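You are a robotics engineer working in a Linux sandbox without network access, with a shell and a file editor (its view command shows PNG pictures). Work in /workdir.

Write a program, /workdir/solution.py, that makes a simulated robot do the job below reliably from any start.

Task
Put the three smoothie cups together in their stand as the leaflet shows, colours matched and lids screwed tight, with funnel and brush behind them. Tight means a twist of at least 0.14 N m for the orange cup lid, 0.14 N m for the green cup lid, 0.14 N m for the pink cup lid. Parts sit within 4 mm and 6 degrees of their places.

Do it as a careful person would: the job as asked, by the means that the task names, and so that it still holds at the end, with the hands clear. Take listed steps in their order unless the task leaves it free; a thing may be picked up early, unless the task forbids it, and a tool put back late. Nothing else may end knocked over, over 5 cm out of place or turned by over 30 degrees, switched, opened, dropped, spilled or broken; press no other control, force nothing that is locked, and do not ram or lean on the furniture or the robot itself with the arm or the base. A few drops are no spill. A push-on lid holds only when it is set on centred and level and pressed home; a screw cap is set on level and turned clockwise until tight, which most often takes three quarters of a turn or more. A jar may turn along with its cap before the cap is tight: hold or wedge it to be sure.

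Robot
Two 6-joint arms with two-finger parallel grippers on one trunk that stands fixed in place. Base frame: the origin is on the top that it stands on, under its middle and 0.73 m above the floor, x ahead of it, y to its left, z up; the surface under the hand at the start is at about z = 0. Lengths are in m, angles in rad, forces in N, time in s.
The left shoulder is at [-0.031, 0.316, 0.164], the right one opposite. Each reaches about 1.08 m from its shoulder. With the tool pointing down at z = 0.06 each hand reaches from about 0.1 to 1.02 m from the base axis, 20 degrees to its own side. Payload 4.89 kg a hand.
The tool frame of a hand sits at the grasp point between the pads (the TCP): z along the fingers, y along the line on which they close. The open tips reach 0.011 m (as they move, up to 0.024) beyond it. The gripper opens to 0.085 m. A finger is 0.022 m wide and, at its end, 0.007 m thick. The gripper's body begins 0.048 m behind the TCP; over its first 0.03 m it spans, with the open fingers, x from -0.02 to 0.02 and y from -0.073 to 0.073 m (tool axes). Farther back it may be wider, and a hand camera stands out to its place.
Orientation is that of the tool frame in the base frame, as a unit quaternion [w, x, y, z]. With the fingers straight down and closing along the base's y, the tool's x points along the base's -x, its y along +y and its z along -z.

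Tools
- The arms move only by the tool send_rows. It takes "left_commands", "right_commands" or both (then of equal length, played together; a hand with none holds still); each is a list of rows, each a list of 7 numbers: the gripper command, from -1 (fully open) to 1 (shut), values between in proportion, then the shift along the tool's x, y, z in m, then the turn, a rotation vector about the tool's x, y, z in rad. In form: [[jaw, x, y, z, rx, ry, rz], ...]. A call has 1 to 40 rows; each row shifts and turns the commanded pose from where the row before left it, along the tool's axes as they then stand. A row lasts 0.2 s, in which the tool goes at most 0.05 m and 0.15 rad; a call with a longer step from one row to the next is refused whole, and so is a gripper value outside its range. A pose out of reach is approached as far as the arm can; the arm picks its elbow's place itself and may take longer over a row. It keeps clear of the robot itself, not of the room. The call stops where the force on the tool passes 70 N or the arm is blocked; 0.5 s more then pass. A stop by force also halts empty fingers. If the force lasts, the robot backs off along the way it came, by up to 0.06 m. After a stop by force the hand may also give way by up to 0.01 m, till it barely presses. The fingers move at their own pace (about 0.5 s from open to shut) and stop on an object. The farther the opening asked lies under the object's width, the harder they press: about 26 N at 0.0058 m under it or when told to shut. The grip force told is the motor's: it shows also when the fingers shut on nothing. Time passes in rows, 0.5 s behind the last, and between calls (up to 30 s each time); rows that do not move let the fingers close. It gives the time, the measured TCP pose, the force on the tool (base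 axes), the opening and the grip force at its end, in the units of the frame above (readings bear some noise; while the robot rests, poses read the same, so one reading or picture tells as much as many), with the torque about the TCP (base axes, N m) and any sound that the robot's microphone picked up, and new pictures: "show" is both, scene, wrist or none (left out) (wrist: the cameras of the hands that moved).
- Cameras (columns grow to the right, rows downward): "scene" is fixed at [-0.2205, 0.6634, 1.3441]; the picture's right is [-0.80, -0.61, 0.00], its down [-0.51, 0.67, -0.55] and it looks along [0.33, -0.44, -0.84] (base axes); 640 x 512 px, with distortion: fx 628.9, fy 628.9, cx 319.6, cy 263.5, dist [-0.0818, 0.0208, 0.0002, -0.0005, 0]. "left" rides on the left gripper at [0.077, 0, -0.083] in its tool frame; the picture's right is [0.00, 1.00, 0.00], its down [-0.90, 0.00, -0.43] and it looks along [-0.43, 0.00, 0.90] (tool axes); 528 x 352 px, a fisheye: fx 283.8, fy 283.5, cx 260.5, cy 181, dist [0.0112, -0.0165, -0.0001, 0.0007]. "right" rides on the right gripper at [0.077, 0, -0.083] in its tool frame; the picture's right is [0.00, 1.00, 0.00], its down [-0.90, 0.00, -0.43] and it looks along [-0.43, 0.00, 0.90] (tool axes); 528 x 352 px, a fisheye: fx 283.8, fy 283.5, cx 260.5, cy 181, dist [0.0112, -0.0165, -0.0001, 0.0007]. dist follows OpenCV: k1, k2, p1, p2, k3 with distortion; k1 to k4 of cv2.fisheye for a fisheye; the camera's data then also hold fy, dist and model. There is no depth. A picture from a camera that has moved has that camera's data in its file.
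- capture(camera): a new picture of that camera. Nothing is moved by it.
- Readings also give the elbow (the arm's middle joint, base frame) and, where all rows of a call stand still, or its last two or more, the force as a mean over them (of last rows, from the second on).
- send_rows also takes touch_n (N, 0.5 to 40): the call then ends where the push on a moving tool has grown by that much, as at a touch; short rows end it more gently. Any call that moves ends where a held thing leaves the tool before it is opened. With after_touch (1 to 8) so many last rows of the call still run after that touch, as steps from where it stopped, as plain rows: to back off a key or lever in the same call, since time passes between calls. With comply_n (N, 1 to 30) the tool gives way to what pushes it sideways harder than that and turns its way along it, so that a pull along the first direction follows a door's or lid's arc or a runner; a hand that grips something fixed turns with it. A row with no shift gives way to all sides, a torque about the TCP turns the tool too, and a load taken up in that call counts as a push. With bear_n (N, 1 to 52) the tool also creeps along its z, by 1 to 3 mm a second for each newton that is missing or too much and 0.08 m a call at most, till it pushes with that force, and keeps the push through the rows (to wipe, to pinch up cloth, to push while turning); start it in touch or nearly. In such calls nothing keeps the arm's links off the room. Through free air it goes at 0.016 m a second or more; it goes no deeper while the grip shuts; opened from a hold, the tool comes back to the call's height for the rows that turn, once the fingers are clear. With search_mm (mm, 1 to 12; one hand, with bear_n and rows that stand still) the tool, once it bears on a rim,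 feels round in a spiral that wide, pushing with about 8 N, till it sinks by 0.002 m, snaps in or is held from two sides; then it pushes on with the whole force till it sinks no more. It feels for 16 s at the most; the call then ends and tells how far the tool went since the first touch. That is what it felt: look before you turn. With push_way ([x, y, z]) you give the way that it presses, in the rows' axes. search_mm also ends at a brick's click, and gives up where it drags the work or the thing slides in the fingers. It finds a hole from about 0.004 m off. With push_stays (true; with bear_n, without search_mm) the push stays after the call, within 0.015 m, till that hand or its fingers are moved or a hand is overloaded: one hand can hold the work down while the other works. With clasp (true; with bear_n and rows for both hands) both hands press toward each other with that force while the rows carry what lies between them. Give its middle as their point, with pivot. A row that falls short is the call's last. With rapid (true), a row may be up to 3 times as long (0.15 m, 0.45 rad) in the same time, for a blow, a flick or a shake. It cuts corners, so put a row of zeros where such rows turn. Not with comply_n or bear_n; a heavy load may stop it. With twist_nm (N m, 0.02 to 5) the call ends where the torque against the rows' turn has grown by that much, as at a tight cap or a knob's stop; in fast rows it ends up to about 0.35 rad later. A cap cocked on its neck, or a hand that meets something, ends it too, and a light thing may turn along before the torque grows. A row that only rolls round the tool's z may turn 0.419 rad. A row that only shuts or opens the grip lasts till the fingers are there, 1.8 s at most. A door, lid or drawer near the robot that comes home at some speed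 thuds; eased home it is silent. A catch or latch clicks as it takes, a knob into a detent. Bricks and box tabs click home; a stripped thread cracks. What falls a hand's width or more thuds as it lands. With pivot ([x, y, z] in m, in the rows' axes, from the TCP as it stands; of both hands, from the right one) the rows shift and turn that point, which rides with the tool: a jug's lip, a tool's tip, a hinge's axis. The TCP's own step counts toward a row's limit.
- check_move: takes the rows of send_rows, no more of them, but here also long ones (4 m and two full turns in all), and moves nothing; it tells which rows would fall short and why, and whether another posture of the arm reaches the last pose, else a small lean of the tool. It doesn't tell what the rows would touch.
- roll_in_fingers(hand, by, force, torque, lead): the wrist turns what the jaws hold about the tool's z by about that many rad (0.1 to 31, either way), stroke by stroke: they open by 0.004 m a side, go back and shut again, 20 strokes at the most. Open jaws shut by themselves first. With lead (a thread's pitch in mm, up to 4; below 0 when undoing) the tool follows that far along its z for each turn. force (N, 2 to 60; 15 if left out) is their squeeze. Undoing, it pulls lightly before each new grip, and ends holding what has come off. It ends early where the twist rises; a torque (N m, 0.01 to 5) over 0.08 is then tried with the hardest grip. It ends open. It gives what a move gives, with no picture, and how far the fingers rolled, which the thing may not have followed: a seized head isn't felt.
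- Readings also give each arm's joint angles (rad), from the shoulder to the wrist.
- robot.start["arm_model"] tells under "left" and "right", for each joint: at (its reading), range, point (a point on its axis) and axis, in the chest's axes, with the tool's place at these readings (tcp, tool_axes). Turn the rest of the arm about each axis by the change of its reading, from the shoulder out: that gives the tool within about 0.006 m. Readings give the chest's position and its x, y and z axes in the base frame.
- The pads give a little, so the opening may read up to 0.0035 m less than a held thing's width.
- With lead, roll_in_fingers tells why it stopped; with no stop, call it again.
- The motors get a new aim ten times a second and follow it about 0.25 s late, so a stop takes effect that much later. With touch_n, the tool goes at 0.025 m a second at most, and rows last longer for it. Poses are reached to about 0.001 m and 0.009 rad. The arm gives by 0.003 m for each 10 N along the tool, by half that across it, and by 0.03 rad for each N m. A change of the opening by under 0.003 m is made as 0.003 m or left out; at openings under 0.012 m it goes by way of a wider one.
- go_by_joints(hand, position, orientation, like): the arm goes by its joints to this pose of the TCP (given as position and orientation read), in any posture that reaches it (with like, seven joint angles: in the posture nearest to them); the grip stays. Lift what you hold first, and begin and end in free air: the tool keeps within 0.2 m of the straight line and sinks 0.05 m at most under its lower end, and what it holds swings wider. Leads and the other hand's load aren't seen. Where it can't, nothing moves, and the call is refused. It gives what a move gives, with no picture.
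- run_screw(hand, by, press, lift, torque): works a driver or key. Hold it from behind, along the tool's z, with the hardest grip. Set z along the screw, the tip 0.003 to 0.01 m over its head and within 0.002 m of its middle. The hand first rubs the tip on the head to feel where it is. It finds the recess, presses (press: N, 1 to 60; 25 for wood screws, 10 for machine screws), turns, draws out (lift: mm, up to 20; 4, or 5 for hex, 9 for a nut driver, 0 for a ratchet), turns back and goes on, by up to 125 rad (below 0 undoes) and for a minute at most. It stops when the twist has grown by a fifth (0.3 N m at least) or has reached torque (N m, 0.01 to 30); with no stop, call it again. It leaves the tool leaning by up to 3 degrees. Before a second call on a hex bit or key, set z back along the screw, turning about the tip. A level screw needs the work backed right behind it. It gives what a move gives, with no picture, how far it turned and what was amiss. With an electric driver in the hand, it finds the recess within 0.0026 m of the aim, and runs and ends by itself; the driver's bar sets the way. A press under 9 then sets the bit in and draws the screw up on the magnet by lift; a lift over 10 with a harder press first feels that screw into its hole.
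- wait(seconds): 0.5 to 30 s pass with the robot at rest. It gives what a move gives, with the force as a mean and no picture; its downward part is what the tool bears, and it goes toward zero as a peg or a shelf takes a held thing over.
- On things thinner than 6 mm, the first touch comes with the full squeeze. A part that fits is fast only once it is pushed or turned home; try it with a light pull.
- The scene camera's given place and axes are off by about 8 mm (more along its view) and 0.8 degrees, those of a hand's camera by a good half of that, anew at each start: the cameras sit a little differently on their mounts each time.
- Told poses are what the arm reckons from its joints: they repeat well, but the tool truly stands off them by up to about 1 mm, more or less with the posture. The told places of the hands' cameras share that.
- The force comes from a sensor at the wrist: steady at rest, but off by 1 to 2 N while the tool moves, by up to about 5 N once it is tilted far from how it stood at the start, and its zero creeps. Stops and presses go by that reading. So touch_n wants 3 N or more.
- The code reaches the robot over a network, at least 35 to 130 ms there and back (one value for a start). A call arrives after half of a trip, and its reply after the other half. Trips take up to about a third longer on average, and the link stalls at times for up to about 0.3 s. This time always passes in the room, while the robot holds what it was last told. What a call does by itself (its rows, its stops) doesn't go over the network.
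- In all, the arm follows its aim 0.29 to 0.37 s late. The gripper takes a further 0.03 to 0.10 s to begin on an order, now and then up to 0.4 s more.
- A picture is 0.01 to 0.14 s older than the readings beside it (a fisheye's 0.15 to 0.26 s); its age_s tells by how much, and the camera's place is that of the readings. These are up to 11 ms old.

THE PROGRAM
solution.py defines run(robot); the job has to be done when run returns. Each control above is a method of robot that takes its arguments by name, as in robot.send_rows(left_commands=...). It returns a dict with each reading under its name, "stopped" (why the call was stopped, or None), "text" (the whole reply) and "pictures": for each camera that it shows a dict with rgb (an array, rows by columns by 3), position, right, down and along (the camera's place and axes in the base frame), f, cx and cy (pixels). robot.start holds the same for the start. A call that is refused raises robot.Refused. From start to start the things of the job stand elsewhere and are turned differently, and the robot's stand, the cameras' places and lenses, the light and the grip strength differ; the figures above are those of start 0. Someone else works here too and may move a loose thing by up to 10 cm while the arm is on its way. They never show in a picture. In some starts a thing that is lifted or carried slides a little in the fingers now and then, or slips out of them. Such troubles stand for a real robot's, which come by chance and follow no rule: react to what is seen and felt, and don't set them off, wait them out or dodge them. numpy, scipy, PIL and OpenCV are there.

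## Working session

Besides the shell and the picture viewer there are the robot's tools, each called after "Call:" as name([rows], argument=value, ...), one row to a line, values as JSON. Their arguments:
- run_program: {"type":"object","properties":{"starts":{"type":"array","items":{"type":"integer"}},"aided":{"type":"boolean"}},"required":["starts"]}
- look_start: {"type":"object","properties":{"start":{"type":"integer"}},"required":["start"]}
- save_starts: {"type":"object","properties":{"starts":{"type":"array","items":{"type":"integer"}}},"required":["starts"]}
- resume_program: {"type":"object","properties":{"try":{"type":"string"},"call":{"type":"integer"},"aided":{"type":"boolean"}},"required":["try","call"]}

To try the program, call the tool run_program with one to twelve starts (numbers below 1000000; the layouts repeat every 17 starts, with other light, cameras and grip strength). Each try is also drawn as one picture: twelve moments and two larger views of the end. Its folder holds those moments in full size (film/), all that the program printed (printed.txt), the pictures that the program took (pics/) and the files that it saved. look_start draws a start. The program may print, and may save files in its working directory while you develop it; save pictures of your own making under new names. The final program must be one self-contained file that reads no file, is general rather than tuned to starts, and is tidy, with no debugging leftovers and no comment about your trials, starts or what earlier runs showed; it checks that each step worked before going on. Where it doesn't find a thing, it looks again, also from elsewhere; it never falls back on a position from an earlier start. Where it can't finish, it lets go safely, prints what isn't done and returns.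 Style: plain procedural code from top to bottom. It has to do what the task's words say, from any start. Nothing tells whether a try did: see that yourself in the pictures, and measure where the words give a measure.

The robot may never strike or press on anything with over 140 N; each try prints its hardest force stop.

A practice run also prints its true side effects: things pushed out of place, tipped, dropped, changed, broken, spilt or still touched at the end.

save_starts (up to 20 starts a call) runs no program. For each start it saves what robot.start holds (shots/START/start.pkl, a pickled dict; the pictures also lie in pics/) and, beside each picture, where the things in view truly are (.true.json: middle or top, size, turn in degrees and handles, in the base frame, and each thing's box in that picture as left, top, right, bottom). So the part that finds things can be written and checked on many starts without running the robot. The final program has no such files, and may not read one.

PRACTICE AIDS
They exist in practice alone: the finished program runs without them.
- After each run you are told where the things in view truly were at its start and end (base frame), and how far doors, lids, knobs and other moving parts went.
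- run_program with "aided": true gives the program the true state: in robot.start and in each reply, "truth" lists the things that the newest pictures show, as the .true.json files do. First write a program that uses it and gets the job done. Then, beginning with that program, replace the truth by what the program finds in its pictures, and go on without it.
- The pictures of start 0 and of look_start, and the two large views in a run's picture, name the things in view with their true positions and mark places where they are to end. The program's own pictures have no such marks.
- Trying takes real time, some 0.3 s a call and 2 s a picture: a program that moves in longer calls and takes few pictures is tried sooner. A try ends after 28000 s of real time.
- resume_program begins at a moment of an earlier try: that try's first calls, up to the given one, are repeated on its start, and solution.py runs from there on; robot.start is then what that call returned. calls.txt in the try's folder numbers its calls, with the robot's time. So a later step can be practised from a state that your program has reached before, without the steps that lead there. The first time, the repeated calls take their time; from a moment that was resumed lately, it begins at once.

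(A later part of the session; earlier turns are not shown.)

```bash
cd /workdir && cat tmp/t_br4.py; echo ------; cat tmp/t_br5.py; echo ------; cat tmp/t_br3.py; echo -----; cat tmp/replay.py; echo ----; cat tmp/fake.py; echo ----; cat tmp/trace.py
```

```text
import sys,glob,os,pickle; sys.path.insert(0,'tmp')
import st, numpy as np
G=st.program(); part=int(sys.argv[1]); out=[]; UP=G['UP']
runs=[os.path.basename(os.path.dirname(p)) for p in sorted(glob.glob('runs/0[34]*/log.pkl'))]
runs=[r for r in runs if len(st.log(r))>60][part::2]; runs=[r for r in runs if st.log(r)[0]["tag"].startswith("survey")]
fs=G['fit_standing']; seen=[]
def spy(v,n,level,r): o=fs(v,n,level,r); seen.append((v,level,o)); return o
G['fit_standing']=spy
for run in runs:
    L=st.log(run); S=[n for n,e in enumerate(L) if e['tag'].startswith('survey')]; ref=L[S[-1]+1]
    true=ref['things']['brush']['foot']; hover=[n for n,e in enumerate(L) if e['tag']=='seat_part brush/take brush'][:1]
    views={}
    for n in S+hover:
        e=dict(L[n],mounts=ref['mounts'],things=ref['things'],scene=ref['scene']); views[n]=st.restore_entry(G,e)
    G['things']['brush']['foot']=None
    for k in ('funnel',*G['GRIDS']): G['things'][k]['foot']=None
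    sets=[('all',[views[n] for n in S[:12]],G['on_stand']((0,0),0),1)]
    for n in S[:6]+S[12:]:
        c,ax=G['camera_of'](views[n]); sets.append((n,[views[n]],np.clip(c-ax[:,2]*c[2]/ax[2,2],[0.1,-0.55,0],[0.5,0.7,0]),0.22))
    sets+=[('hover',[views[n]],true,0.012) for n in hover]
    for tag,vs,c,rad in sets:
        seen.clear(); G['find_part'](vs,'brush',c,rad)
        cells=G['cells_round'](c,rad+0.05)+0.005*UP; m=G['part_map'](vs,cells,'brush')
        for near,level,(share,f) in list(seen):
            colour=m.ravel()[G['level_distance'](cells,level).argmin()]
            if colour*share<0.12: continue
            G['things']['brush']['foot']=None
            f0=f*[1,1,0]+0.005*UP; hf=f0
            for reach in (0.013,0.002): hf,_,hs=G['fit_pose'](near,'holder',hf,np.eye(3),[reach,reach,0,0,0,0],G['part_tubes']('brush',hf))
            dark=np.median([G['sample'](v['image'],G['project'](v,f+np.linspace(0.052,0.085,8)[:,None]*UP)).mean()/np.median(v['image']) for v in near])
            out.append(dict(run=run,tag=tag,pos=G['level_distance'](f,true)<0.016,colour=colour,share=share,holder=hs,dark=dark,f=f))
pickle.dump(out,open(f'tmp/br{part}.pkl','wb'))
------
import pickle,numpy as np
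np.set_printoptions(precision=2,suppress=True,linewidth=200)
D=pickle.load(open('tmp/br0.pkl','rb'))+pickle.load(open('tmp/br1.pkl','rb'))
print(len({d['run'] for d in D}),'runs')
for label,sel in (('true all',lambda d:d['pos'] and d['tag']=='all'),('true single',lambda d:d['pos'] and d['tag'] not in('all','hover')),('true hover',lambda d:d['pos'] and d['tag']=='hover'),('false',lambda d:not d['pos'])):
    x=[d for d in D if sel(d)]; print(label,len(x))
    for k,f in dict(now=lambda d:d['colour']*d['share'],colour=lambda d:d['colour'],share=lambda d:d['share'],holder=lambda d:d['holder'],dark=lambda d:d['dark']).items(): print('  %7s'%k,np.percentile([f(d) for d in x],[0,2,10,50,90,98,100]))
print()
for k,f in dict(now=lambda d:d['colour']*d['share'],csh=lambda d:d['colour']*d['share']*d['holder'],rsh=lambda d:d['colour']**.5*d['share']*d['holder'],sh=lambda d:d['share']*d['holder']).items():
    best=lambda sel:np.array(list({(d['run'],d['tag']):0 for d in D if sel(d)} and [max(f(e) for e in D if sel(e) and (e['run'],e['tag'])==key) for key in {(d['run'],d['tag']) for d in D if sel(d)}]))
    print(k,'true',np.sort(best(lambda d:d['pos'] and d['tag']!='hover'))[:5],'hover',np.sort(best(lambda d:d['pos'] and d['tag']=='hover'))[:5],'false',np.sort(best(lambda d:not d['pos']))[-8:])
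f=lambda d:d['colour']**.5*d['share']*d['holder']
for d in sorted([d for d in D if not d['pos']],key=f)[-6:]: print(round(f(d),2),d['run'],d['tag'],d['f'].round(3),np.array([d[k] for k in ('colour','share','holder','dark')]))
------
import sys; sys.path.insert(0,'tmp')
import st,replay,numpy as np,cv2
G=st.program(); st.restore(G,'049_start1022',15); d=replay.load('runs/048_start1022/pics/062_left.png')
R=replay.Rotation.from_matrix(np.column_stack([d[k] for k in ('right','down','along')])).as_matrix()@G['CAMERA_AXES'].T
G['arms']['left']['pose']=np.array(d['position'])-R@G['CAMERA_AT'],R
v=G['make_view']('left',d); s,f=G['find_part']([v],'brush',np.array([0.12,0.22,0.02]),0.22); print(s,f)
im=d['rgb'][...,::-1].copy()
for u in G['project'](v,f+np.array([0,0.05,0.1,0.154])[:,None]*G['UP']): cv2.circle(im,tuple(u.astype(int).tolist()),3,(0,0,255),1)
cv2.imwrite('tmp/a.png',np.hstack([im,replay.load('runs/048_start1022/pics/051_right.png')['rgb'][...,::-1]]))
-----
"""replays the survey of a clean run from its saved pictures"""
import sys,glob,json,pickle; sys.path.insert(0,'tmp')
import st,numpy as np,cv2
from scipy.spatial.transform import Rotation
def load(p):
    d=json.load(open(p[:-3]+'json')); d['rgb']=cv2.imread(p)[...,::-1].copy(); return d
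def replay(run,G):
    files=[p for p in sorted(glob.glob(f'runs/{run}/pics/*.png')) if 'scene' not in p]
    class Robot:
        def __init__(S):
            S.start=dict(st.START); S.start['pictures']={h:load(f'runs/{run}/pics/000_{h}.png') for h in ('left','right')}; S.P={}; S.gap={}; S.files=files[2:]
            for h in ('left','right'): S.set(h,S.start['pictures'][h]); S.gap[h]=0.085
            S.start.update({k:v for k,v in S.reply().items() if k!='pictures'})
        def set(S,h,d):
            R=Rotation.from_matrix(np.column_stack([d[k] for k in ('right','down','along')])).as_matrix()@G['CAMERA_AXES'].T; S.P[h]=np.array(d['position'])-R@G['CAMERA_AT'],R
        def reply(S):
            r={'stopped':None,'pictures':{}}
            for h in S.P:
                x,y,z,w=Rotation.from_matrix(S.P[h][1]).as_quat(); r.update({h+'_position':S.P[h][0].tolist(),h+'_orientation':[w,x,y,z],h+'_finger_gap':S.gap[h],h+'_force':[0,0,0]})
            return r
        def capture(S,camera):
            p=S.files.pop(0); d=load(p); before=S.P[camera][0]; S.set(camera,d)
            if camera not in p or np.linalg.norm(before-S.P[camera][0])>0.02: print('diverged at',p)
            r=S.reply(); r['pictures'][camera]=d; return r
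        def send_rows(S,**k):
            h='left' if 'left_commands' in k else 'right'; S.P[h]=G['arms'][h]['aim']
            for r in k[h+'_commands']: p,R=S.P[h]; S.P[h]=(p+R@r[1:4],R@Rotation.from_rotvec(r[4:]).as_matrix())
            S.gap[h]=0.085*(1-r[0])/2; return S.reply()
    robot=Robot(); G['prepare'](robot); return G['survey'](robot)
if __name__=='__main__':
    G=st.program(); fp=G['find_part']
    def spy(v,name,*a):
        r=fp(v,name,*a)
        if name=='brush': print(len(v),'views: brush',round(r[0],3),r[1] is not None and r[1].round(3))
        return r
    G['find_part']=spy; print(replay(sys.argv[1],G),G['things']['brush']['foot'])
----
import sys,time,pickle,io,contextlib; sys.path.insert(0,'/workdir/tmp')
import glob
src=''.join(open(f).read() for f in sorted(glob.glob('/workdir/src/?_*.py')))
from lay import LAY
import copy
STUB='''
FAKE=True
def foot_of(t): return np.array([*t['centre'][:2],t['foot_top_z'][0]])
def kind_of(t): return ([c for c in ('tray','stand','leaflet','hopper','grid','lid','funnel','brush','straw','cup') if c in t['name']])[0]
def make_view(hand,picture): return view_from(hand,*arms[hand]['pose'])
def calibrate(views):
    t=[t for t in WORLD if kind_of(t)=='stand'][0]; scene['stand']=np.array([*t['centre'][:2],np.radians(t['yaw']+90)]); return 0.8
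def find_leaflet(views):
    t=[t for t in WORLD if kind_of(t)=='leaflet']
    scene['leaflet']=(t[0]['centre'][0]-0.105,t[0]['centre'][1],0.225) if t else LEAF
def find_part(views,name,centre,radius):
    th=things[name]
    for t in WORLD:
        f=foot_of(t)
        if kind_of(t)==th['kind'] and (th['colour']=='white' or th['colour'] in t['name']) and np.linalg.norm((f-centre)[:2] if len(centre)>2 else f[:2]-centre)<radius and vacant(f[None],name)[0]:
            top=f+height_of(th['kind'])*UP
            if any(unit(camera_of(v)[0]-f)[2]>0.8 for v in best_views(views,top,20)): return 0.5,f
            if radius<0.02 and best_views(views,top,20): return 0.5,f
            if best_views(views,top,20): return 0.15,f
    return 0,None
def find_lying_cup(views,name,centre,radius): return 0,None,UP
def find_lying_funnel(views,name,centre,radius): return 0,None,UP
def find_lying_straw(views,name,centre,radius): return 0,None,UP
def fit_holder(views,name): return things[name]['foot']
def gripped_hold(view,name): return view['R'].T@(things[name]['foot']-view['p']),view['R'].T@UP
def carried_hold(views,kind,hold): return hold
def refit_stand(views): return True
def refit_seated(views,name): return True
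def ring_colours(views): return list(COLOURS)
'''
def one(s,edit=None):
    G={}; exec(src,G); exec(STUB,G); np=G['np']; Rotation=G['Rotation']
    exec("def sight_lid(view,name):\n    things[name]['foot']=things[name]['foot']*[1,1,0]+[0,0,0.118]; return True",G)
    exec(open('/workdir/tmp/trace.py').read(),G); G['LEAF']={1:(.441,.096,.225),6:(.492,.181,.225),7:(.503,.213,.225),8:(.502,.104,.225),9:(.44,.156,.225),10:(.488,.182,.225),11:(.501,.205,.225),12:(.494,.134,.225)}.get(s,(.49,.1,.225))
    class Robot:
        def __init__(S):
            S.start=pickle.load(open(f'/workdir/shots/{s}/start.pkl','rb')); S.T=G['WORLD']=copy.deepcopy(list(LAY[s].values())); S.P={}; S.gap={}; S.held={}; S.rows=0; S.calls=0
            if edit: edit(S.T)
            for h in ('left','right'):
                w,x,y,z=S.start[h+'_orientation']; S.P[h]=(np.array(S.start[h+'_position']),Rotation.from_quat([x,y,z,w]).as_matrix()); S.gap[h]=0.085; S.held[h]=None
        def reply(S,stop=None,pic=None):
            r={'stopped':stop,'text':'','clock':S.rows*0.2+S.calls*0.6,'pictures':{}}; S.calls+=1
            if pic: r['pictures'][pic]={'rgb':np.zeros((2,2,3),np.uint8)}
            for h in S.P:
                x,y,z,w=Rotation.from_matrix(S.P[h][1]).as_quat(); r.update({h+'_position':S.P[h][0].round(4).tolist(),h+'_orientation':[w,x,y,z],h+'_finger_gap':S.gap[h],h+'_force':[0,0,max(0,(S.held[h][3]-S.P[h][0][2])/0.0003) if S.held[h] and S.held[h][2] else 0]})
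            return r
        def capture(S,camera): return S.reply(pic=camera)
        def send_rows(S,show=None,touch_n=None,twist_nm=None,**k):
            h='left' if 'left_commands' in k else 'right'; rows=k[h+'_commands']; assert 0<len(rows)<=40
            for r in rows[:1 if twist_nm else 40]:
                assert np.linalg.norm(r[1:4])<=0.05 and np.linalg.norm(r[4:])<=0.15,r
                p,R=S.P[h]; S.P[h]=(p+R@r[1:4],R@Rotation.from_rotvec(r[4:]).as_matrix()); S.rows+=1
            if touch_n==8: touch_n=None
            if touch_n: S.P[h]=(S.P[h][0]+[0,0,0.006],S.P[h][1])
            p,R=S.P[h]; g=0.085*(1-rows[-1][0])/2
            if g==0 and S.held[h] is None:
                t=min([t for t in S.T if G['kind_of'](t) in G['GRIP']],key=lambda t:np.linalg.norm(np.array([*t['centre'][:2],t['foot_top_z'][1]-(0.07 if 'brush' in t['name'] else 0)])-p))
                kind=G['kind_of'](t)
                S.held[h]=(t,R.T@(np.array(t['centre'])-p),t['foot_top_z'][0]>0.1 and kind=='lid',p[2]); S.gap[h]=G['GRIP'][kind][0]
            if S.held[h] and not S.held[h][2]:
                t,c,_,_=S.held[h]; c=p+R@c; dz=c[2]-t['centre'][2]; t['centre']=list(c); t['foot_top_z']=[z+dz for z in t['foot_top_z']]
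            if g>0: S.held[h]=None; S.gap[h]=g
            return S.reply('touch' if touch_n or twist_nm else None)
    robot=Robot(); out=io.StringIO(); t0=time.time()
    with contextlib.redirect_stdout(out): G['run'](robot)
    print(s,'%.0fs'%(time.time()-t0),'survey views',sum(l['tag'].startswith('survey') for l in G['LOG']),out.getvalue().replace('\n',' ').replace('All parts are in place and the lids are tight.','OK'),flush=True)
    return G['LINES']
if __name__=='__main__':
    for s in map(int,sys.argv[1:]):
        open(f'/workdir/tmp/fake{s}.txt','w').write('\n'.join(one(s)))
----


# ================= development tracing
import pickle, time, copy, traceback, sys
LOG, LINES, STACK, EVENTS, TRUTH = [], [], [], [], {}
def _f(x):
    if isinstance(x, dict): return 'view%s' % x.get('n', '') if 'balls' in x else 'dict'
    if isinstance(x, (list, tuple)): return '(' + ','.join(_f(i) for i in list(x)[:7]) + ')'
    if isinstance(x, np.ndarray): return '[' + ' '.join('%.4f' % v for v in x) + ']' if x.ndim == 1 and len(x) < 8 else 'M'
    if isinstance(x, (float, np.floating)): return '%.3f' % x
    return str(x) if isinstance(x, (str, int, bool, np.bool_, type(None))) else ''
def _say(text): LINES.append('  ' * len(STACK) + text)
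def _wrap(name, enter=False):
    f = globals()[name]
    def g(*a, **k):
        args = ' '.join(_f(x) for x in a).strip(); t0 = time.process_time()
        if enter: _say('%s %s' % (name, args))
        STACK.append(name + ''.join(' ' + x for x in a if isinstance(x, str) and x not in HANDS))
        try: r = f(*a, **k)
        finally: STACK.pop()
        _say('%s %s -> %s  %.1fs' % (name, '' if enter else args, _f(r), time.process_time() - t0))
        if name == 'find_again' and not any(s.startswith('free_grids') for s in STACK): EVENTS.append('again:%s:%s' % (a[1], r))
        if name == 'withdraw' and STACK: EVENTS.append('withdraw@' + STACK[-1])
        if name == 'free_grids' and time.process_time() - t0 > 8: EVENTS.append('staged?')
        if name in ('take', 'lower', 'put_in_seat', 'seat_part', 'shift_part', 'screw_lid', 'check_seated', 'sight_lid', 'view_seat', 'travel') and (r is None or not r):
            EVENTS.append('%s@%s' % (name, STACK[-1] if STACK else ''))
        if name == 'carried_hold' and np.linalg.norm(r[0] - a[2][0]) > 0.002: EVENTS.append('slid:%s:%s' % (a[1], ((r[0] - a[2][0]) * 1000).round().astype(int).tolist()))
        return r
    globals()[name] = g
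for _n in ('survey', 'look_for', 'look_at', 'find_again', 'take', 'view_seat', 'lower', 'put_in_seat', 'set_down', 'seat_part', 'shift_part', 'draw_out', 'check_seated', 'free_grids', 'screw_lid', 'travel', 'withdraw'): _wrap(_n, True)
for _n in ('calibrate', 'find_part', 'find_lying_cup', 'find_lying_funnel', 'find_lying_straw', 'fit_holder', 'fit_held', 'carried_hold', 'refit_stand', 'refit_seated', 'sight_lid', 'plan_transfer', 'ring_colours', 'twist'): _wrap(_n)
FIND_LYING.update(cup=find_lying_cup, funnel=find_lying_funnel, straw=find_lying_straw)
_fit_pose = fit_pose
def fit_pose(views, kind, origin, *a, **k):
    r = _fit_pose(views, kind, origin, *a, **k)
    if STACK and STACK[-1].split()[0] in ('refit_stand', 'refit_seated', 'sight_lid', 'fit_holder'): _say('fit %s share %.2f moved %s' % (kind, r[2], ((r[0] - origin) * 1000).round(1)))
    return r
_make_view = make_view
def make_view(hand, picture):
    v = _make_view(hand, picture); v['n'] = len(LOG)
    d = {k: x for k, x in picture.items() if k != 'rgb'}; d['png'] = cv2.imencode('.png', picture['rgb'])[1]
    LOG.append(dict(hand=hand, tag='/'.join(STACK), pic=d, pose=arms[hand]['pose'], aim=arms[hand]['aim'], opening=arms[hand]['opening'], truth=TRUTH.get('now'),
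        other=arms[OTHER[hand]]['pose'], things=copy.deepcopy(things), load=arms[hand]['load'], scene=copy.deepcopy(scene), mounts=[arms[h]['mount'] for h in HANDS]))
    _say('VIEW %d' % v['n']); return v
class _Robot:
    def __init__(S, r): S.r, S.start, S.n, S.clock, S.Refused = r, r.start, 0, 0, getattr(r, 'Refused', KeyError)
    def capture(S, **k):
        S.n += 1; r = S.r.capture(**k); TRUTH['now'] = r.get('truth'); return r
    def send_rows(S, **k):
        S.n += 1; r = S.r.send_rows(**k); h = 'left' if 'left_commands' in k else 'right'; S.clock = r['clock']
        p, R = arms[h]['aim']
        for row in k[h + '_commands']: p, R = p + R @ row[1:4], R @ Rotation.from_rotvec(row[4:]).as_matrix()
        e = (np.array(r[h + '_position']) - p) * 1000; o = [x for x in k if 'commands' not in x]
        extra = [l for l in r['text'].split('\n') if 'sound' in l or 'heard' in l or 'search' in l]
        _say('#%d t%.0f %s x%d %s at %s err %s F %s gap %.4f %s %s' % (S.n, r['clock'], h[0], len(k[h + '_commands']), ','.join(o), r[h + '_position'], e.round(1).tolist(), r[h + '_force'], r[h + '_finger_gap'], (r['stopped'] or '')[:90], ' '.join(extra)[:260]))
        top = STACK[-1].split()[0] if STACK else ''
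        if 'search_mm' in k: EVENTS.append('rim:' + [s for s in STACK if s.startswith(('seat_part', 'shift_part'))][-1][10:])
        elif r['stopped'] and not o: EVENTS.append('STOP#%d:%s' % (S.n, r['stopped'][:30]))
        elif not o and np.linalg.norm(e) > 4 and top != 'screw_lid': EVENTS.append('miss#%d:%.0f' % (S.n, np.linalg.norm(e)))
        return r
_run = run
def run(robot):
    R = _Robot(robot)
    try: _run(R)
    except Exception: _say(traceback.format_exc()); EVENTS.append('CRASH ' + traceback.format_exc()[-400:])
    print('t %.0f calls %d views %d' % (R.clock, R.n, len(LOG)), ' | '.join(dict.fromkeys(EVENTS))[:700])
    if not globals().get('FAKE'):
        pickle.dump(LOG, open('log.pkl', 'wb')); open('trace.txt', 'w').write('\n'.join(LINES))
```

```bash
cd /workdir && sed -n 1,150p src/e_parts.py
```

```text
# ---------------------------------------------------------------- the parts

TABLE = np.array([[0, 0.58], [-0.7, 0.82]])
SHADES = COLOURS + ('white',)
# Where a part shows its colour: (height, inner radius, outer radius).
PATCHES = {'cup': [(0.02, 0, 0.028), (0.06, 0, 0.03), (0.11, 0, 0.032)],
           'lid': [(0.01, 0, 0.036), (0.03, 0, 0.036)],
           'straw': [(0.06, 0, 0.005), (0.11, 0, 0.005), (0.16, 0, 0.005)],
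           'brush': [(0.12, 0, 0.005), (0.135, 0, 0.005), (0.15, 0, 0.005)],
           'funnel': [(0.054, 0.025, 0.03)], 'grid': [(0.004, 0, 0.029), (0.004, 0.022, 0.029)]}


def colour_map(views, points):
    """The colour shares at these points, weighted toward the views that see them steeply and from near by."""
    total, weights = 0, 1
    for view in views:
        pixels, ray = project(view, points), camera_of(view)[0] - points
        weight = (in_sight(view, points, pixels) * np.maximum(ray[..., 2], 0) ** 2 / np.sum(ray ** 2, -1) ** 2.5)[..., None]
        total, weights = total + weight * sample(view['colours'], pixels), weights + weight
    return total / weights


def ring_mean(layer, inner, outer):
    distance = np.linalg.norm(np.mgrid[-25:26, -25:26], axis=0) * CELL
    ring = (distance >= inner) & (distance <= outer)
    return cv2.filter2D(layer, -1, ring / ring.sum())


def part_map(views, cells, name):
    """For each cell, how well the colours in the views fit this part standing upright there."""
    scores = []
    for z, inner, outer in PATCHES[things[name]['kind']]:
        layer = colour_map(views, cells + z * UP)[..., SHADES.index(things[name]['colour'])]
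        scores.append(ring_mean(layer, inner, outer) - ring_mean(layer, outer + 0.004, outer + 0.012))
    return (np.mean(scores, 0) + np.min(scores, 0)) / 2


def vacant(cells, name):
    """The cells where nothing else is known to stand."""
    free = (leaflet_distance(cells) > 0.01) & (tube_distance(cells, stand_tubes(scene['stand'])) > 0)
    for other, thing in things.items():
        if other != name and thing['foot'] is not None:
            free &= level_distance(cells, thing['foot']) > 0.04
    return free


def best_views(views, point, count):
    """The views that show this point from nearest by."""
    views = [view for view in views if visible(view, point[None], ())[0]]
    return sorted(views, key=lambda view: np.linalg.norm(camera_of(view)[0] - point))[:count]


def fit_standing(views, name, foot, reach):
    """Fits a part that stands upright near this foot. Returns the share of its outline that was found, and its foot."""
    foot, _, share = fit_pose(views, things[name]['kind'], foot, np.eye(3), [reach, reach, 0, 0, 0, 0], obstacles([name]))
    return share, foot


def cells_round(centre, radius):
    return table_cells(*np.clip(centre[:2, None] + [-radius, radius], TABLE[:, :1], TABLE[:, 1:]))


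def level_distance(a, b):
    return np.linalg.norm((a - b)[..., :2], axis=-1)


def find_part(views, name, centre, radius):
    """How sure the views are of the likeliest place of a standing part within this circle, and its foot there."""
    kind = things[name]['kind']
    cells = cells_round(centre, radius + 0.05) + TRAY_Z * UP
    score = part_map(views, cells, name) * vacant(cells, name) * (level_distance(cells, centre) < radius)
    sure, foot = 0, None
    for _ in range(3):
        place, colour = cells.reshape(-1, 3)[score.argmax()], score.max()
        near = best_views(views, place + height_of(kind) * UP, 3)
        for level in (place, place - TRAY_Z * UP) if near and colour > sure else ():
            share, fitted = fit_standing(near, name, level, 0.008)
            plain_rim = kind == 'funnel' and share > 0.85  # Its steel takes on the colour of the light.
            fit = share * max(colour, 0.4 * plain_rim)
            if fit > sure:
                sure, foot = fit, fitted
        score[np.linalg.norm(cells - place, axis=-1) < 0.025] = 0
    return sure, foot


def find_lying_cup(views, name, centre, radius):
    """How sure the views are of a cup that lies on its side with its foot within this circle, its foot and its axis."""
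    cells = cells_round(centre, radius + 0.13) + 0.035 * UP
    layer = colour_map(views, cells)[..., SHADES.index(things[name]['colour'])]
    score = ring_mean(layer, 0, 0.05) * vacant(cells, name)
    best = 0, None, UP
    for _ in range(2):
        around = level_distance(cells, cells.reshape(-1, 3)[score.argmax()]) < 0.08
        patch = cells[around & (layer > 0.5)]
        near = best_views(views, patch.mean(0), 3) if len(patch) * CELL ** 2 > 0.003 else []
        for end in (-1, 1) if near else ():
            axis = end * np.linalg.eigh(np.cov(patch.T))[1][:, -1]
            frame = np.column_stack([UP, np.cross(axis, UP), axis])
            foot, frame, share = fit_pose(near, 'lying cup', patch.mean(0) - 0.0575 * axis, frame,
                                          [0.003, 0.008, 0.014, 0.25, 0, 0], obstacles([name]), 0.0575)
            if share > best[0] and level_distance(foot, centre) < radius:
                best = share, foot, frame[:, 2]
        score[around] = 0
    return best


def find_lying_straw(views, name, centre, radius):
    """The same for a straw. It falls away from its holder, so the nearer end is its foot."""
    half = height_of('straw') / 2
    cells = cells_round(centre, radius + 2 * half) + (TRAY_Z + GRIP['straw'][0] / 2) * UP
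    layer = colour_map(views, cells)[..., SHADES.index(things[name]['colour'])]
    narrow = ring_mean(layer, 0, 0.004) - ring_mean(layer, 0.009, 0.014)
    axes = heading(np.arange(40) * np.pi / 40)
    stations = half * np.linspace(-0.9, 0.9, 9)
    scores = np.array([np.sort([shifted(narrow, along * axis) for along in stations], 0)[:5].mean(0) for axis in axes])
    turn, row, column = np.unravel_index(scores.argmax(), scores.shape)
    middle = cells[row, column]
    axis = axes[turn] * np.sign(axes[turn] @ (middle - things[name].get('holder', centre)))
    foot, frame, share = fit_pose(views[-1:], 'straw', middle - half * axis, np.column_stack([UP, np.cross(axis, UP), axis]),
                                  [0, 0.004, 0.012, 0.05, 0, 0], obstacles([name]), half)
    return (share * scores.max(), foot, frame[:, 2]) if level_distance(foot, centre) < radius else (0, None, UP)


def profile_map(view, cells, frames):
    """For each of these frames and each cell, how clearly the view shows the profile of the funnel lying there."""
    pixels, middle = project(view, cells), height_of('funnel') / 2 * UP
    slope_x, slope_y = np.gradient(np.log(sample(view['image'], pixels) + 20), axis=(0, 1))
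    edges = np.sum((slope_x + 1j * slope_y) ** 2, -1) * in_sight(view, cells, pixels)
    edges /= np.abs(edges) + 0.012
    lines = [([0, side * narrow, low], [0, side * wide, high], 1)
             for low, high, narrow, wide in WALLS['lying funnel'] for side in (-1, 1)]
    lines += [([0, -0.75 * radius, z], [0, 0.75 * radius, z], 3) for z, radius, _ in CIRCLES['lying funnel']]
    scores = np.ones((len(frames), *edges.shape))
    for score, frame in zip(scores, frames):
        for start, end, width in lines:
            points = (np.linspace(start, end, 4) - middle) @ frame.T
            along = unit(points[1, :2] - points[0, :2]) @ [1, 1j]
            layer = cv2.dilate(np.maximum(-np.real(edges / along ** 2), 0), np.ones((width, width)))
            score *= np.mean([shifted(layer, point) for point in points], 0)
    return scores


def profile_clearness(view, foot, frame):
    """How clearly all of the lying funnel's walls and ends show as edges that run their way."""
    points, pixels, normals, _ = drawn_outline(view, 'lying funnel', foot, frame, ())
    if not len(points):
        return 0
    across, along = (np.linalg.norm(sample(view['image'], pixels + way) - sample(view['image'], pixels - way), axis=1)
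```

```bash
cd /workdir && sed -n 140,546p src/g_task.py
```

```text
    """Picks a part up. Returns whether the hand holds it; if not, the part's place has been looked up anew."""
    thing, arm = things[name], arms[hand]
    kind, foot = thing['kind'], thing['foot']
    hold, gap, rise = nominal_hold(name, pitch), pick_gap(kind, foot), hover_rise(kind, thing['axis'])
    p, R = tool_poses(hold, foot, thing['axis'], yaw)
    arm['gap'] = min(arm['gap'], gap)
    if not travel(robot, hand, solve_joints(hand, p + rise * UP, R)):
        return False
    view = look(robot, hand, gap)
    if not still_there(view, name):
        find_again(robot, name, foot, view)
        return False
    for other, neighbour in things.items():
        waiting = neighbour['foot'] is not None and not neighbour['seated']
        if waiting and 0.02 < np.linalg.norm(neighbour['foot'] - foot) < 0.14:
            spot_part([view], other, neighbour['foot'], 0.012)
    foot = thing['foot']
    p, R = tool_poses(hold, foot, thing['axis'], yaw)
    way_down = solve_joints(hand, p + np.linspace(0, rise, 4)[:, None] * UP, R)
    if spare_room(hand, way_down, gap, obstacles([name]), WORK_MARGIN).min() < 0:
        return False
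    if move_straight(robot, hand, p + rise * UP, R) and descend(robot, name, hand, p, R):
        view = look(robot, hand, 0)
        if holding(hand, kind):
            arm['load'] = kind, gripped_hold(view, name)
            move_by(robot, hand, first_lift(kind, foot))
            if holding(hand, kind) and not arm['stopped']:
                thing.update(foot=None, taken_at=foot)
                return True
    let_go(robot, hand, gap, rise)
    find_again(robot, name, foot, look(robot, hand))
    return False


def seat_of(name):
    """Where a part's foot belongs: on its place in the stand, or on the part that it goes onto."""
    thing = things[name]
    below = things[thing['onto']]['foot'] if thing['onto'] else on_stand(thing['place'], 0)
    return np.array([below[0], below[1], SEATED[thing['kind']]])


def sight_seat(views, name):
    """Refines from these views where a part has to go. Returns whether they show its seat."""
    seen = refit_stand(views)
    return refit_seated(views, things[name]['onto']) if things[name]['onto'] else seen


def view_seat(robot, name, hand, yaw):
    """Carries a part to where the camera sees its seat beside it, and returns that view; None if there is none."""
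    kind, hold = arms[hand]['load']
    for height, (back, aside) in product((0.215, 0.18), BESIDE_SEAT):
        centre = seat_of(name) * [1, 1, 0]
        p, R = tool_poses(hold, centre + height * UP - back * heading(yaw) + aside * heading(yaw + np.pi / 2), UP, yaw)
        goal, load = solve_joints(hand, p, R), load_balls(kind, *hold)
        if spare_room(hand, goal[None], GRIP[kind][0], obstacles(), TRAVEL_MARGIN, load, other_arm_balls(hand))[0] < 0:
            continue
        if visible(view_from(hand, p, R), centre + ENTRY[kind] * UP + 0.033 * heading(YAWS), ()).mean() < 0.7:
            continue
        arrived = travel(robot, hand, goal)
        if not holding(hand, kind):
            return None
        if arrived:
            view = look(robot, hand)
            if sight_seat([view], name):
                return view
    return None


def lower(robot, hand, target, depth, yaw):
    """Lowers the held part into a seat this deep, feeling round if it stays on the rim. Returns whether it is in."""
    arm = arms[hand]
    kind, hold = arm['load']
    p, R = tool_poses(hold, target, UP, yaw)
    move_straight(robot, hand, p + (depth + 0.008) * UP, R)
    for feel in (False, False, True):
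        if feel:
            send(robot, hand, [arm['aim']] * 3, bear_n=6, search_mm=5, push_way=(-hold[1]).tolist())
            arm['aim'] = arm['pose']
        move_by(robot, hand, min(p[2] - 0.006 - arm['aim'][0][2], -0.001) * UP, step=0.005, touch_n=5)
        if not holding(hand, kind):
            return False
        if level_distance(arm['pose'][0], p) > 0.01:
            break
        if arm['pose'][0][2] - p[2] < np.clip(depth / 2, 0.004, 0.016):
            return True
    move_by(robot, hand, (p[2] + depth + 0.02 - arm['aim'][0][2]) * UP)
    return False


def put_in_seat(robot, name, hand, yaw):
    """Brings the held part into its seat, looking anew if it doesn't go in. Returns whether it is in."""
    arm, kind = arms[hand], things[name]['kind']
    depth = ENTRY[kind] - SEATED[kind]
    for _ in range(3):
        first = view_seat(robot, name, hand, yaw)
        if not holding(hand, kind):
            return False
        views = [] if first is None else [first]
        if views:
            arm['load'] = kind, carried_hold(views, kind, arm['load'][1])
        p, R = tool_poses(arm['load'][1], seat_of(name), UP, yaw)
        arrived = travel(robot, hand, solve_joints(hand, p + (depth + 0.02) * UP, R))
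        views.append(look(robot, hand))
        if not holding(hand, kind):
            return False
        if arrived and (sight_seat(views, name) or first is not None):
            if first is not None or kind not in THIN:  # Right over its hole, a thin part's end can't be told from it.
                arm['load'] = kind, carried_hold(views, kind, arm['load'][1])
            if lower(robot, hand, seat_of(name), depth, yaw):
                return True
    return False


def set_down_depth(kind):
    """How far a part sinks into its holder, or how far its foot may hang lower than it is thought to."""
    return height_of('holder') if kind in THIN else 0.012


def set_down(robot, name, hand, foot, yaw):
    """Stands the held part at a free place, or back in its holder, and lets go."""
    arm, kind = arms[hand], things[name]['kind']
    above = foot + (set_down_depth(kind) + 0.02) * UP
    if travel(robot, hand, solve_joints(hand, *tool_poses(arm['load'][1], above, UP, yaw))):
        view = look(robot, hand)
        if holding(hand, kind):
            arm['load'] = kind, carried_hold([view], kind, arm['load'][1])
            move_straight(robot, hand, *tool_poses(arm['load'][1], above, UP, yaw))
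            if kind in THIN:
                lower(robot, hand, foot, set_down_depth(kind), yaw)
    if holding(hand, kind):
        lower_to_touch(robot, hand)
    release(robot, hand)


def pick_up(robot, name, target, depth, failed):
    """Takes a part in a way that also suits its target, preferring ways that haven't failed. Returns that way, or None."""
    before = things[name]['foot']
    way, aside = plan_transfer(name, target, depth, failed)
    if way is None:
        withdraw(robot)
        way, aside = plan_transfer(name, target, depth, failed)
    if way is None:
        return None
    follow(robot, OTHER[way[0]], aside)
    if take(robot, name, *way[:3]):
        return way
    if things[name]['foot'] is not None and np.linalg.norm(things[name]['foot'] - before) < 0.003:
        failed.append(way[:3])
    return None


def free_spots(name):
    """Level places that other parts have left, where this one can be stood."""
    spots = [thing['home'] for thing in things.values() if thing['kind'] not in THIN]
    return [spot for spot in spots if tube_distance(spot[None] + 0.01 * UP, obstacles([name]))[0] > 0.04]


def shift_part(robot, name, spots):
    """Stands a part upright at one of these spots. Returns whether it stands there."""
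    thing, failed, depth = things[name], [], set_down_depth(things[name]['kind'])
    for spot in spots * 3:
        if thing['foot'] is not None and transfer_options(name, spot, depth, obstacles([name])):
            way = pick_up(robot, name, spot, depth, failed)
            if way:
                set_down(robot, name, way[0], spot, way[3])
                if not find_again(robot, name, spot, look(robot, way[0])):
                    return False
                if level_distance(thing['foot'], spot) < 0.03 and not lying(thing['axis']):
                    return True
    return False


def make_way(robot, name):
    """Moves one of the loose parts that hem this one in to a free spot. Returns whether it did."""
    if things[name]['foot'] is None:
        return False
    grip = things[name]['foot'] + GRIP[things[name]['kind']][1] * things[name]['axis']
    distances = {other: level_distance(thing['foot'], grip) for other, thing in things.items()
                 if other != name and thing['foot'] is not None and not thing['seated']}
    return any(shift_part(robot, other, [spot for spot in free_spots(other) if level_distance(spot, grip) > 0.1])
               for other in sorted(distances, key=distances.get) if distances[other] < 0.1)


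def draw_out(robot, name):
    """Draws a toppled cup or funnel away from what it lies against. Returns whether it was found again after that."""
    thing = things[name]
    if thing['foot'] is None or thing['kind'] in THIN or not lying(thing['axis']):
        return False
    shift = way_into_open(name)
    for hand, p, R in foot_grips(name, shift):
        if travel(robot, hand, solve_joints(hand, p + 0.09 * UP, R)):
            set_gap(robot, hand, OPEN)
            move_straight(robot, hand, p, R, step=0.005, touch_n=8)
            if arms[hand]['pose'][0][2] < p[2] + 0.008:
                set_gap(robot, hand, 0)
                for move in (0.012 * UP + 0.2 * shift, 0.8 * shift, -0.016 * UP):
                    move_by(robot, hand, move, step=0.005, touch_n=5)
            let_go(robot, hand, OPEN, 0.09)
            return find_again(robot, name, thing['foot'] + shift, look(robot, hand))
    return False


def seat_part(robot, name):
    """Moves a part into its seat, if need be by way of a free spot, and checks it. Returns the hand that did it, or None."""
    thing, failed = things[name], []
    kind = thing['kind']
    depth = ENTRY[kind] - SEATED[kind]
    for _ in range(10):
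        if thing['foot'] is None:
            return None
        if lying(thing['axis']) or not transfer_options(name, seat_of(name), depth, obstacles([name])):
            if shift_part(robot, name, free_spots(name)) or make_way(robot, name) or draw_out(robot, name):
                continue
            return None
        way = pick_up(robot, name, seat_of(name), depth, failed)
        if way is None:
            continue
        hand, _, take_yaw, give_yaw = way
        if put_in_seat(robot, name, hand, give_yaw):
            release(robot, hand)
            thing.update(foot=seat_of(name), seated=True)
            if check_seated(robot, name, [look(robot, hand)]):
                return hand
            if find_again(robot, name, seat_of(name), look(robot, hand)):
                continue
            thing.update(foot=seat_of(name), seated=True)
            return hand
        if holding(hand, kind):
            set_down(robot, name, hand, thing['taken_at'], take_yaw)
            failed.append(way[:3])
        else:
            let_go(robot, hand, pick_gap(kind, thing['taken_at']), hover_rise(kind))
        find_again(robot, name, arms[hand]['pose'][0], look(robot, hand))
    return None


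def check_seated(robot, name, views):
    """Whether these views, or else new ones from other sides, show a part in its seat."""
    for yaw in (None, 0.0, 2.1, -2.1):
        if yaw is not None:
            views = look_at(robot, things[name]['foot'] + height_of(things[name]['kind']) * UP, 0.2, yaw=yaw)
        if views:
            refit_stand(views)
            if refit_seated(views, name):
                return True
    return False


def free_grids(robot, last_cup):
    """Moves to a free spot each grid that an arm could no longer get at with the last cup in the stand."""
    cup = part_tubes('cup', seat_of(last_cup))
    target, depth = on_stand(RINGS[1], SEATED['grid']), ENTRY['grid'] - SEATED['grid']

    def within_reach(name, foot):
        here, things[name]['foot'] = things[name]['foot'], foot
        options = transfer_options(name, target, depth, obstacles([name, last_cup]) + cup, pan=0.3)
        things[name]['foot'] = here
        return bool(options)

    for name in GRIDS:
        if not within_reach(name, things[name]['foot']):
            shift_part(robot, name, [spot for spot in free_spots(name) if within_reach(name, spot)])


# ---------------------------------------------------------------- screwing

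TWIST, PRESS, LEAD, LID_HOME = 0.22, 35, 0.004, 0.118


def press(robot, hand, force, rest):
    """Moves the tool up or down until it bears down with about this force beyond the reading at rest."""
    for _ in range(5):
        missing = force - (arms[hand]['force'][2] - rest)
        if abs(missing) < 5:
            break
        move_by(robot, hand, -0.0003 * missing * UP, step=0.005)


def twist(robot, hand, angle, step):
    """Turns the tool clockwise, sinking with the thread, until the twist has grown. Returns how far it turned."""
    p, R = arms[hand]['aim']
    before = solve_joints(hand, *arms[hand]['pose'])[5]
    poses = [(p - a * LEAD / (2 * np.pi) * UP, R @ Rotation.from_rotvec(a * UP).as_matrix())
             for a in np.arange(step, angle, step)]
    send(robot, hand, poses, twist_nm=TWIST)
    return SIDE[hand] * (solve_joints(hand, *arms[hand]['pose'])[5] - before)


def screw_lid(robot, name, hand):
    """Screws a lid tight, pressing it so that the cup doesn't turn along. Returns whether it is tight and down."""
    thing = things[name]
    for _ in range(7):
        arm = arms[hand]
        knob = thing['foot'] - tool_down(0.0) @ nominal_hold(name, 0.0)[0] - 0.002 * UP
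        goal = solve_joints(hand, knob + 0.035 * UP, tool_down(0.0))
        goal[5] = -2.8 * SIDE[hand]
        if spare_room(hand, goal[None], 0.06, obstacles(), WORK_MARGIN)[0] < 0 or not travel(robot, hand, goal):
            hand = OTHER[hand]
            continue
        before = thing['foot']
        sight_lid(look(robot, hand, 0.06), name)
        knob = knob + thing['foot'] - before
        move_straight(robot, hand, knob, arm_frames(hand, goal)[1], step=0.012)
        set_gap(robot, hand, 0)
        tight, rest = False, arm['force'][2]
        if holding(hand, 'lid'):
            press(robot, hand, PRESS, rest)
            turned = twist(robot, hand, 5.6, 0.149)
            while arm['stopped'] and turned < 5.1 and not tight:
                press(robot, hand, PRESS + 3, rest)
                more = twist(robot, hand, 0.54, 0.035)
                turned, tight = turned + more, arm['stopped'] and more < 0.2
            press(robot, hand, 0, rest)
        let_go(robot, hand, 0.06, hover_rise('lid'))
        if sight_lid(look(robot, hand), name) and tight:
            return thing['foot'][2] < LID_HOME + 0.0025
    return False


def sight_lid(view, name):
    """Refines the place and the height of a lid on its cup. Returns whether it was seen there."""
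    refit_stand([view])
    reach = [0.004, 0.004, 0.005, 0, 0, 0]
    foot, _, share = fit_pose([view], 'lid', things[name]['foot'], np.eye(3), reach, obstacles([name]))
    if share > 0.45:
        things[name]['foot'] = foot
    return share > 0.45


# ---------------------------------------------------------------- the job

def prepare(robot):
    """Sets up the arms and the list of parts, in the order in which they are best told apart."""
    for hand in HANDS:
        arms[hand] = dict(base=np.array(robot.start['chest position']) + robot.start['arm_model'][hand]['point'][0],
                          lens=robot.start['pictures'][hand], mount=np.zeros(6), gap=OPEN, load=None)
    take_readings(robot.start)
    for arm in arms.values():
        arm['aim'] = arm['pose']
    parts = [(f'{colour} {kind}', kind, colour) for kind in ('lid', 'straw', 'cup') for colour in COLOURS]
    parts += [('brush', 'brush', 'white'), ('funnel', 'funnel', 'white')] + [(name, 'grid', 'white') for name in GRIDS]
    for name, kind, colour in parts:
        things[name] = dict(kind=kind, colour=colour, foot=None, axis=UP, seated=False, place=None, onto=None,
                            loose=kind == 'lid')


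def assemble(robot, colours):
    """Follows the leaflet step by step, up to the first step that fails."""
    for thing in things.values():
        thing['home'] = thing['foot']
    for name, place in (('funnel', PEG), ('brush', SOCKET)):
        things[name]['place'] = place
        if not seat_part(robot, name):
            return
    for colour, ring in reversed(list(zip(colours, RINGS))):
        things[f'{colour} cup']['place'] = ring
        if ring == RINGS[0]:
            free_grids(robot, f'{colour} cup')
        if not seat_part(robot, f'{colour} cup'):
            return
    empty = [f'{colour} cup' for colour in colours]
    for name in GRIDS:
        for cup in empty:
            things[name]['onto'] = cup
            if seat_part(robot, name):
                empty.remove(cup)
                break
        else:
            return
    for colour in colours:
        name = f'{colour} lid'
        things[name]['onto'] = f'{colour} cup'
        hand = seat_part(robot, name)
        if not hand or not screw_lid(robot, name, hand):
            return
        things[name]['loose'] = False
    for colour in colours:
        things[f'{colour} straw']['onto'] = f'{colour} lid'
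        if not seat_part(robot, f'{colour} straw'):
            return


def inspect(robot):
    """Takes a last look at the parts that show from above."""
    views = look_at(robot, on_stand((0, 0), 0.12), 0.3)
    for name, thing in things.items():
        if thing['seated'] and thing['kind'] not in ('cup', 'grid'):
            thing['seated'] = check_seated(robot, name, views)


def run(robot):
    prepare(robot)
    try:
        colours = survey(robot)
        if colours:
            assemble(robot, colours)
            inspect(robot)
    except robot.Refused as refusal:
        print('A move was refused:', refusal)
        for hand in HANDS:
            if arms[hand]['load']:
                lower_to_touch(robot, hand)
                release(robot, hand)
    withdraw(robot)
    undone = [f'{name} not in place' for name, thing in things.items() if not thing['seated']]
    undone += [f'{name} not tight' for name, thing in things.items() if thing['loose']]
    print('Not done: ' + ', '.join(undone) if undone else 'All parts are in place and the lids are tight.')
```

```bash
cd /workdir && OMP_NUM_THREADS=1 python3 tmp/t_br5.py; cat tmp/st.py
```

```text
47 runs
true all 94
      now [0.29 0.34 0.39 0.53 0.64 0.66 0.67]
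   colour [0.37 0.38 0.48 0.61 0.7  0.73 0.75]
    share [0.63 0.68 0.76 0.9  0.95 0.97 0.98]
   holder [0.58 0.65 0.8  0.93 0.96 0.98 0.98]
     dark [0.36 0.36 0.38 0.43 0.47 0.55 0.57]
true single 178
      now [0.26 0.38 0.46 0.57 0.69 0.73 0.76]
   colour [0.35 0.44 0.51 0.64 0.72 0.75 0.79]
    share [0.73 0.77 0.83 0.93 0.99 1.   1.  ]
   holder [0.58 0.74 0.87 0.93 0.97 0.99 1.  ]
     dark [0.35 0.37 0.4  0.43 0.47 0.53 0.92]
true hover 94
      now [0.29 0.32 0.41 0.58 0.69 0.78 0.85]
   colour [0.45 0.56 0.59 0.75 0.85 0.87 0.88]
    share [0.55 0.57 0.62 0.79 0.87 0.98 1.  ]
   holder [0.47 0.48 0.5  0.58 0.73 0.79 0.82]
     dark [1.04 1.21 1.44 2.23 2.88 3.15 3.26]
false 1597
      now [0.12 0.13 0.14 0.19 0.24 0.27 0.38]
   colour [0.22 0.32 0.36 0.46 0.55 0.6  0.66]
    share [0.23 0.28 0.32 0.41 0.51 0.6  0.75]
   holder [0.   0.03 0.09 0.22 0.36 0.52 0.72]
     dark [0.14 0.43 0.59 0.95 1.32 1.74 2.3 ]

now true [0.27 0.3  0.35 0.38 0.39] hover [0.29 0.34 0.35 0.4  0.46] false [0.3  0.31 0.31 0.31 0.31 0.31 0.34 0.38]
csh true [0.23 0.25 0.27 0.28 0.3 ] hover [0.19 0.2  0.21 0.21 0.23] false [0.14 0.15 0.15 0.15 0.18 0.19 0.2  0.2 ]
rsh true [0.32 0.37 0.38 0.42 0.45] hover [0.25 0.26 0.26 0.28 0.29] false [0.21 0.21 0.22 0.24 0.28 0.3  0.3  0.31]
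sh true [0.46 0.47 0.5  0.6  0.61] hover [0.3  0.32 0.32 0.33 0.33] false [0.32 0.32 0.34 0.4  0.41 0.45 0.48 0.5 ]
0.28 049_start1022 23 [0.08 0.27 0.01] [0.41 0.69 0.63 1.73]
0.29 046_start158 13 [0.27 0.41 0.01] [0.37 0.73 0.65 0.56]
0.3 046_start158 12 [0.11 0.27 0.01] [0.44 0.63 0.72 0.14]
0.3 046_start158 12 [0.11 0.27 0.  ] [0.44 0.66 0.69 0.14]
0.3 046_start158 13 [0.27 0.41 0.  ] [0.37 0.73 0.68 0.55]
0.31 049_start1022 23 [0.08 0.27 0.  ] [0.41 0.75 0.64 1.78]
"""restore program state from a log.pkl entry"""
import glob,pickle,copy,cv2,numpy as np,functools
def program():
    G={}; exec(''.join(open(f).read() for f in sorted(glob.glob('/workdir/src/?_*.py'))),G); return G
@functools.lru_cache(4)
def log(run): return pickle.load(open(glob.glob(f'/workdir/runs/{run}/log.pkl')[0],'rb'))
START=pickle.load(open('/workdir/shots/0/start.pkl','rb'))
def pic(e):
    d=dict(e['pic']); d['rgb']=cv2.imdecode(d.pop('png'),cv2.IMREAD_UNCHANGED); return d
def restore(G,run,n,mounts=None):
    L=log(run); e=L[n]; A=G['arms']
    for i,h in enumerate(('left','right')):
        pose=e['pose'] if e['hand']==h else e['other']
        lens=pic([x for x in L if x['hand']==h][0])
        A[h]=dict(base=np.array(START['chest position'])+START['arm_model'][h]['point'][0],lens=lens,mount=(mounts or e['mounts'])[i],gap=e['opening'] if e['hand']==h else 0.06,opening=e['opening'] if e['hand']==h else 0.06,load=e['load'] if e['hand']==h else None,pose=pose,aim=pose,least_pan=-np.pi)
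    G['things'].clear(); G['things'].update(copy.deepcopy(e['things'])); G['scene'].clear(); G['scene'].update(copy.deepcopy(e['scene']))
    for t in G['things'].values(): t.setdefault('missed',[])
    return G['make_view'](e['hand'],pic(e))
def truth(run,n,name): return [t for t in log(run)[n]['truth'] if name in t['name']]
def restore_entry(G,e):
    A=G['arms']
    for i,h in enumerate(('left','right')):
        pose=e['pose'] if e['hand']==h else e['other']
        A[h]=dict(base=np.array(START['chest position'])+START['arm_model'][h]['point'][0],lens=pic(e),mount=e['mounts'][i],gap=e['opening'] if e['hand']==h else 0.06,opening=e['opening'] if e['hand']==h else 0.06,load=e['load'] if e['hand']==h else None,pose=pose,aim=pose,least_pan=-np.pi)
    G['things'].clear(); G['things'].update(copy.deepcopy(e['things'])); G['scene'].clear(); G['scene'].update(copy.deepcopy(e['scene']))
    return G['make_view'](e['hand'],pic(e))
```

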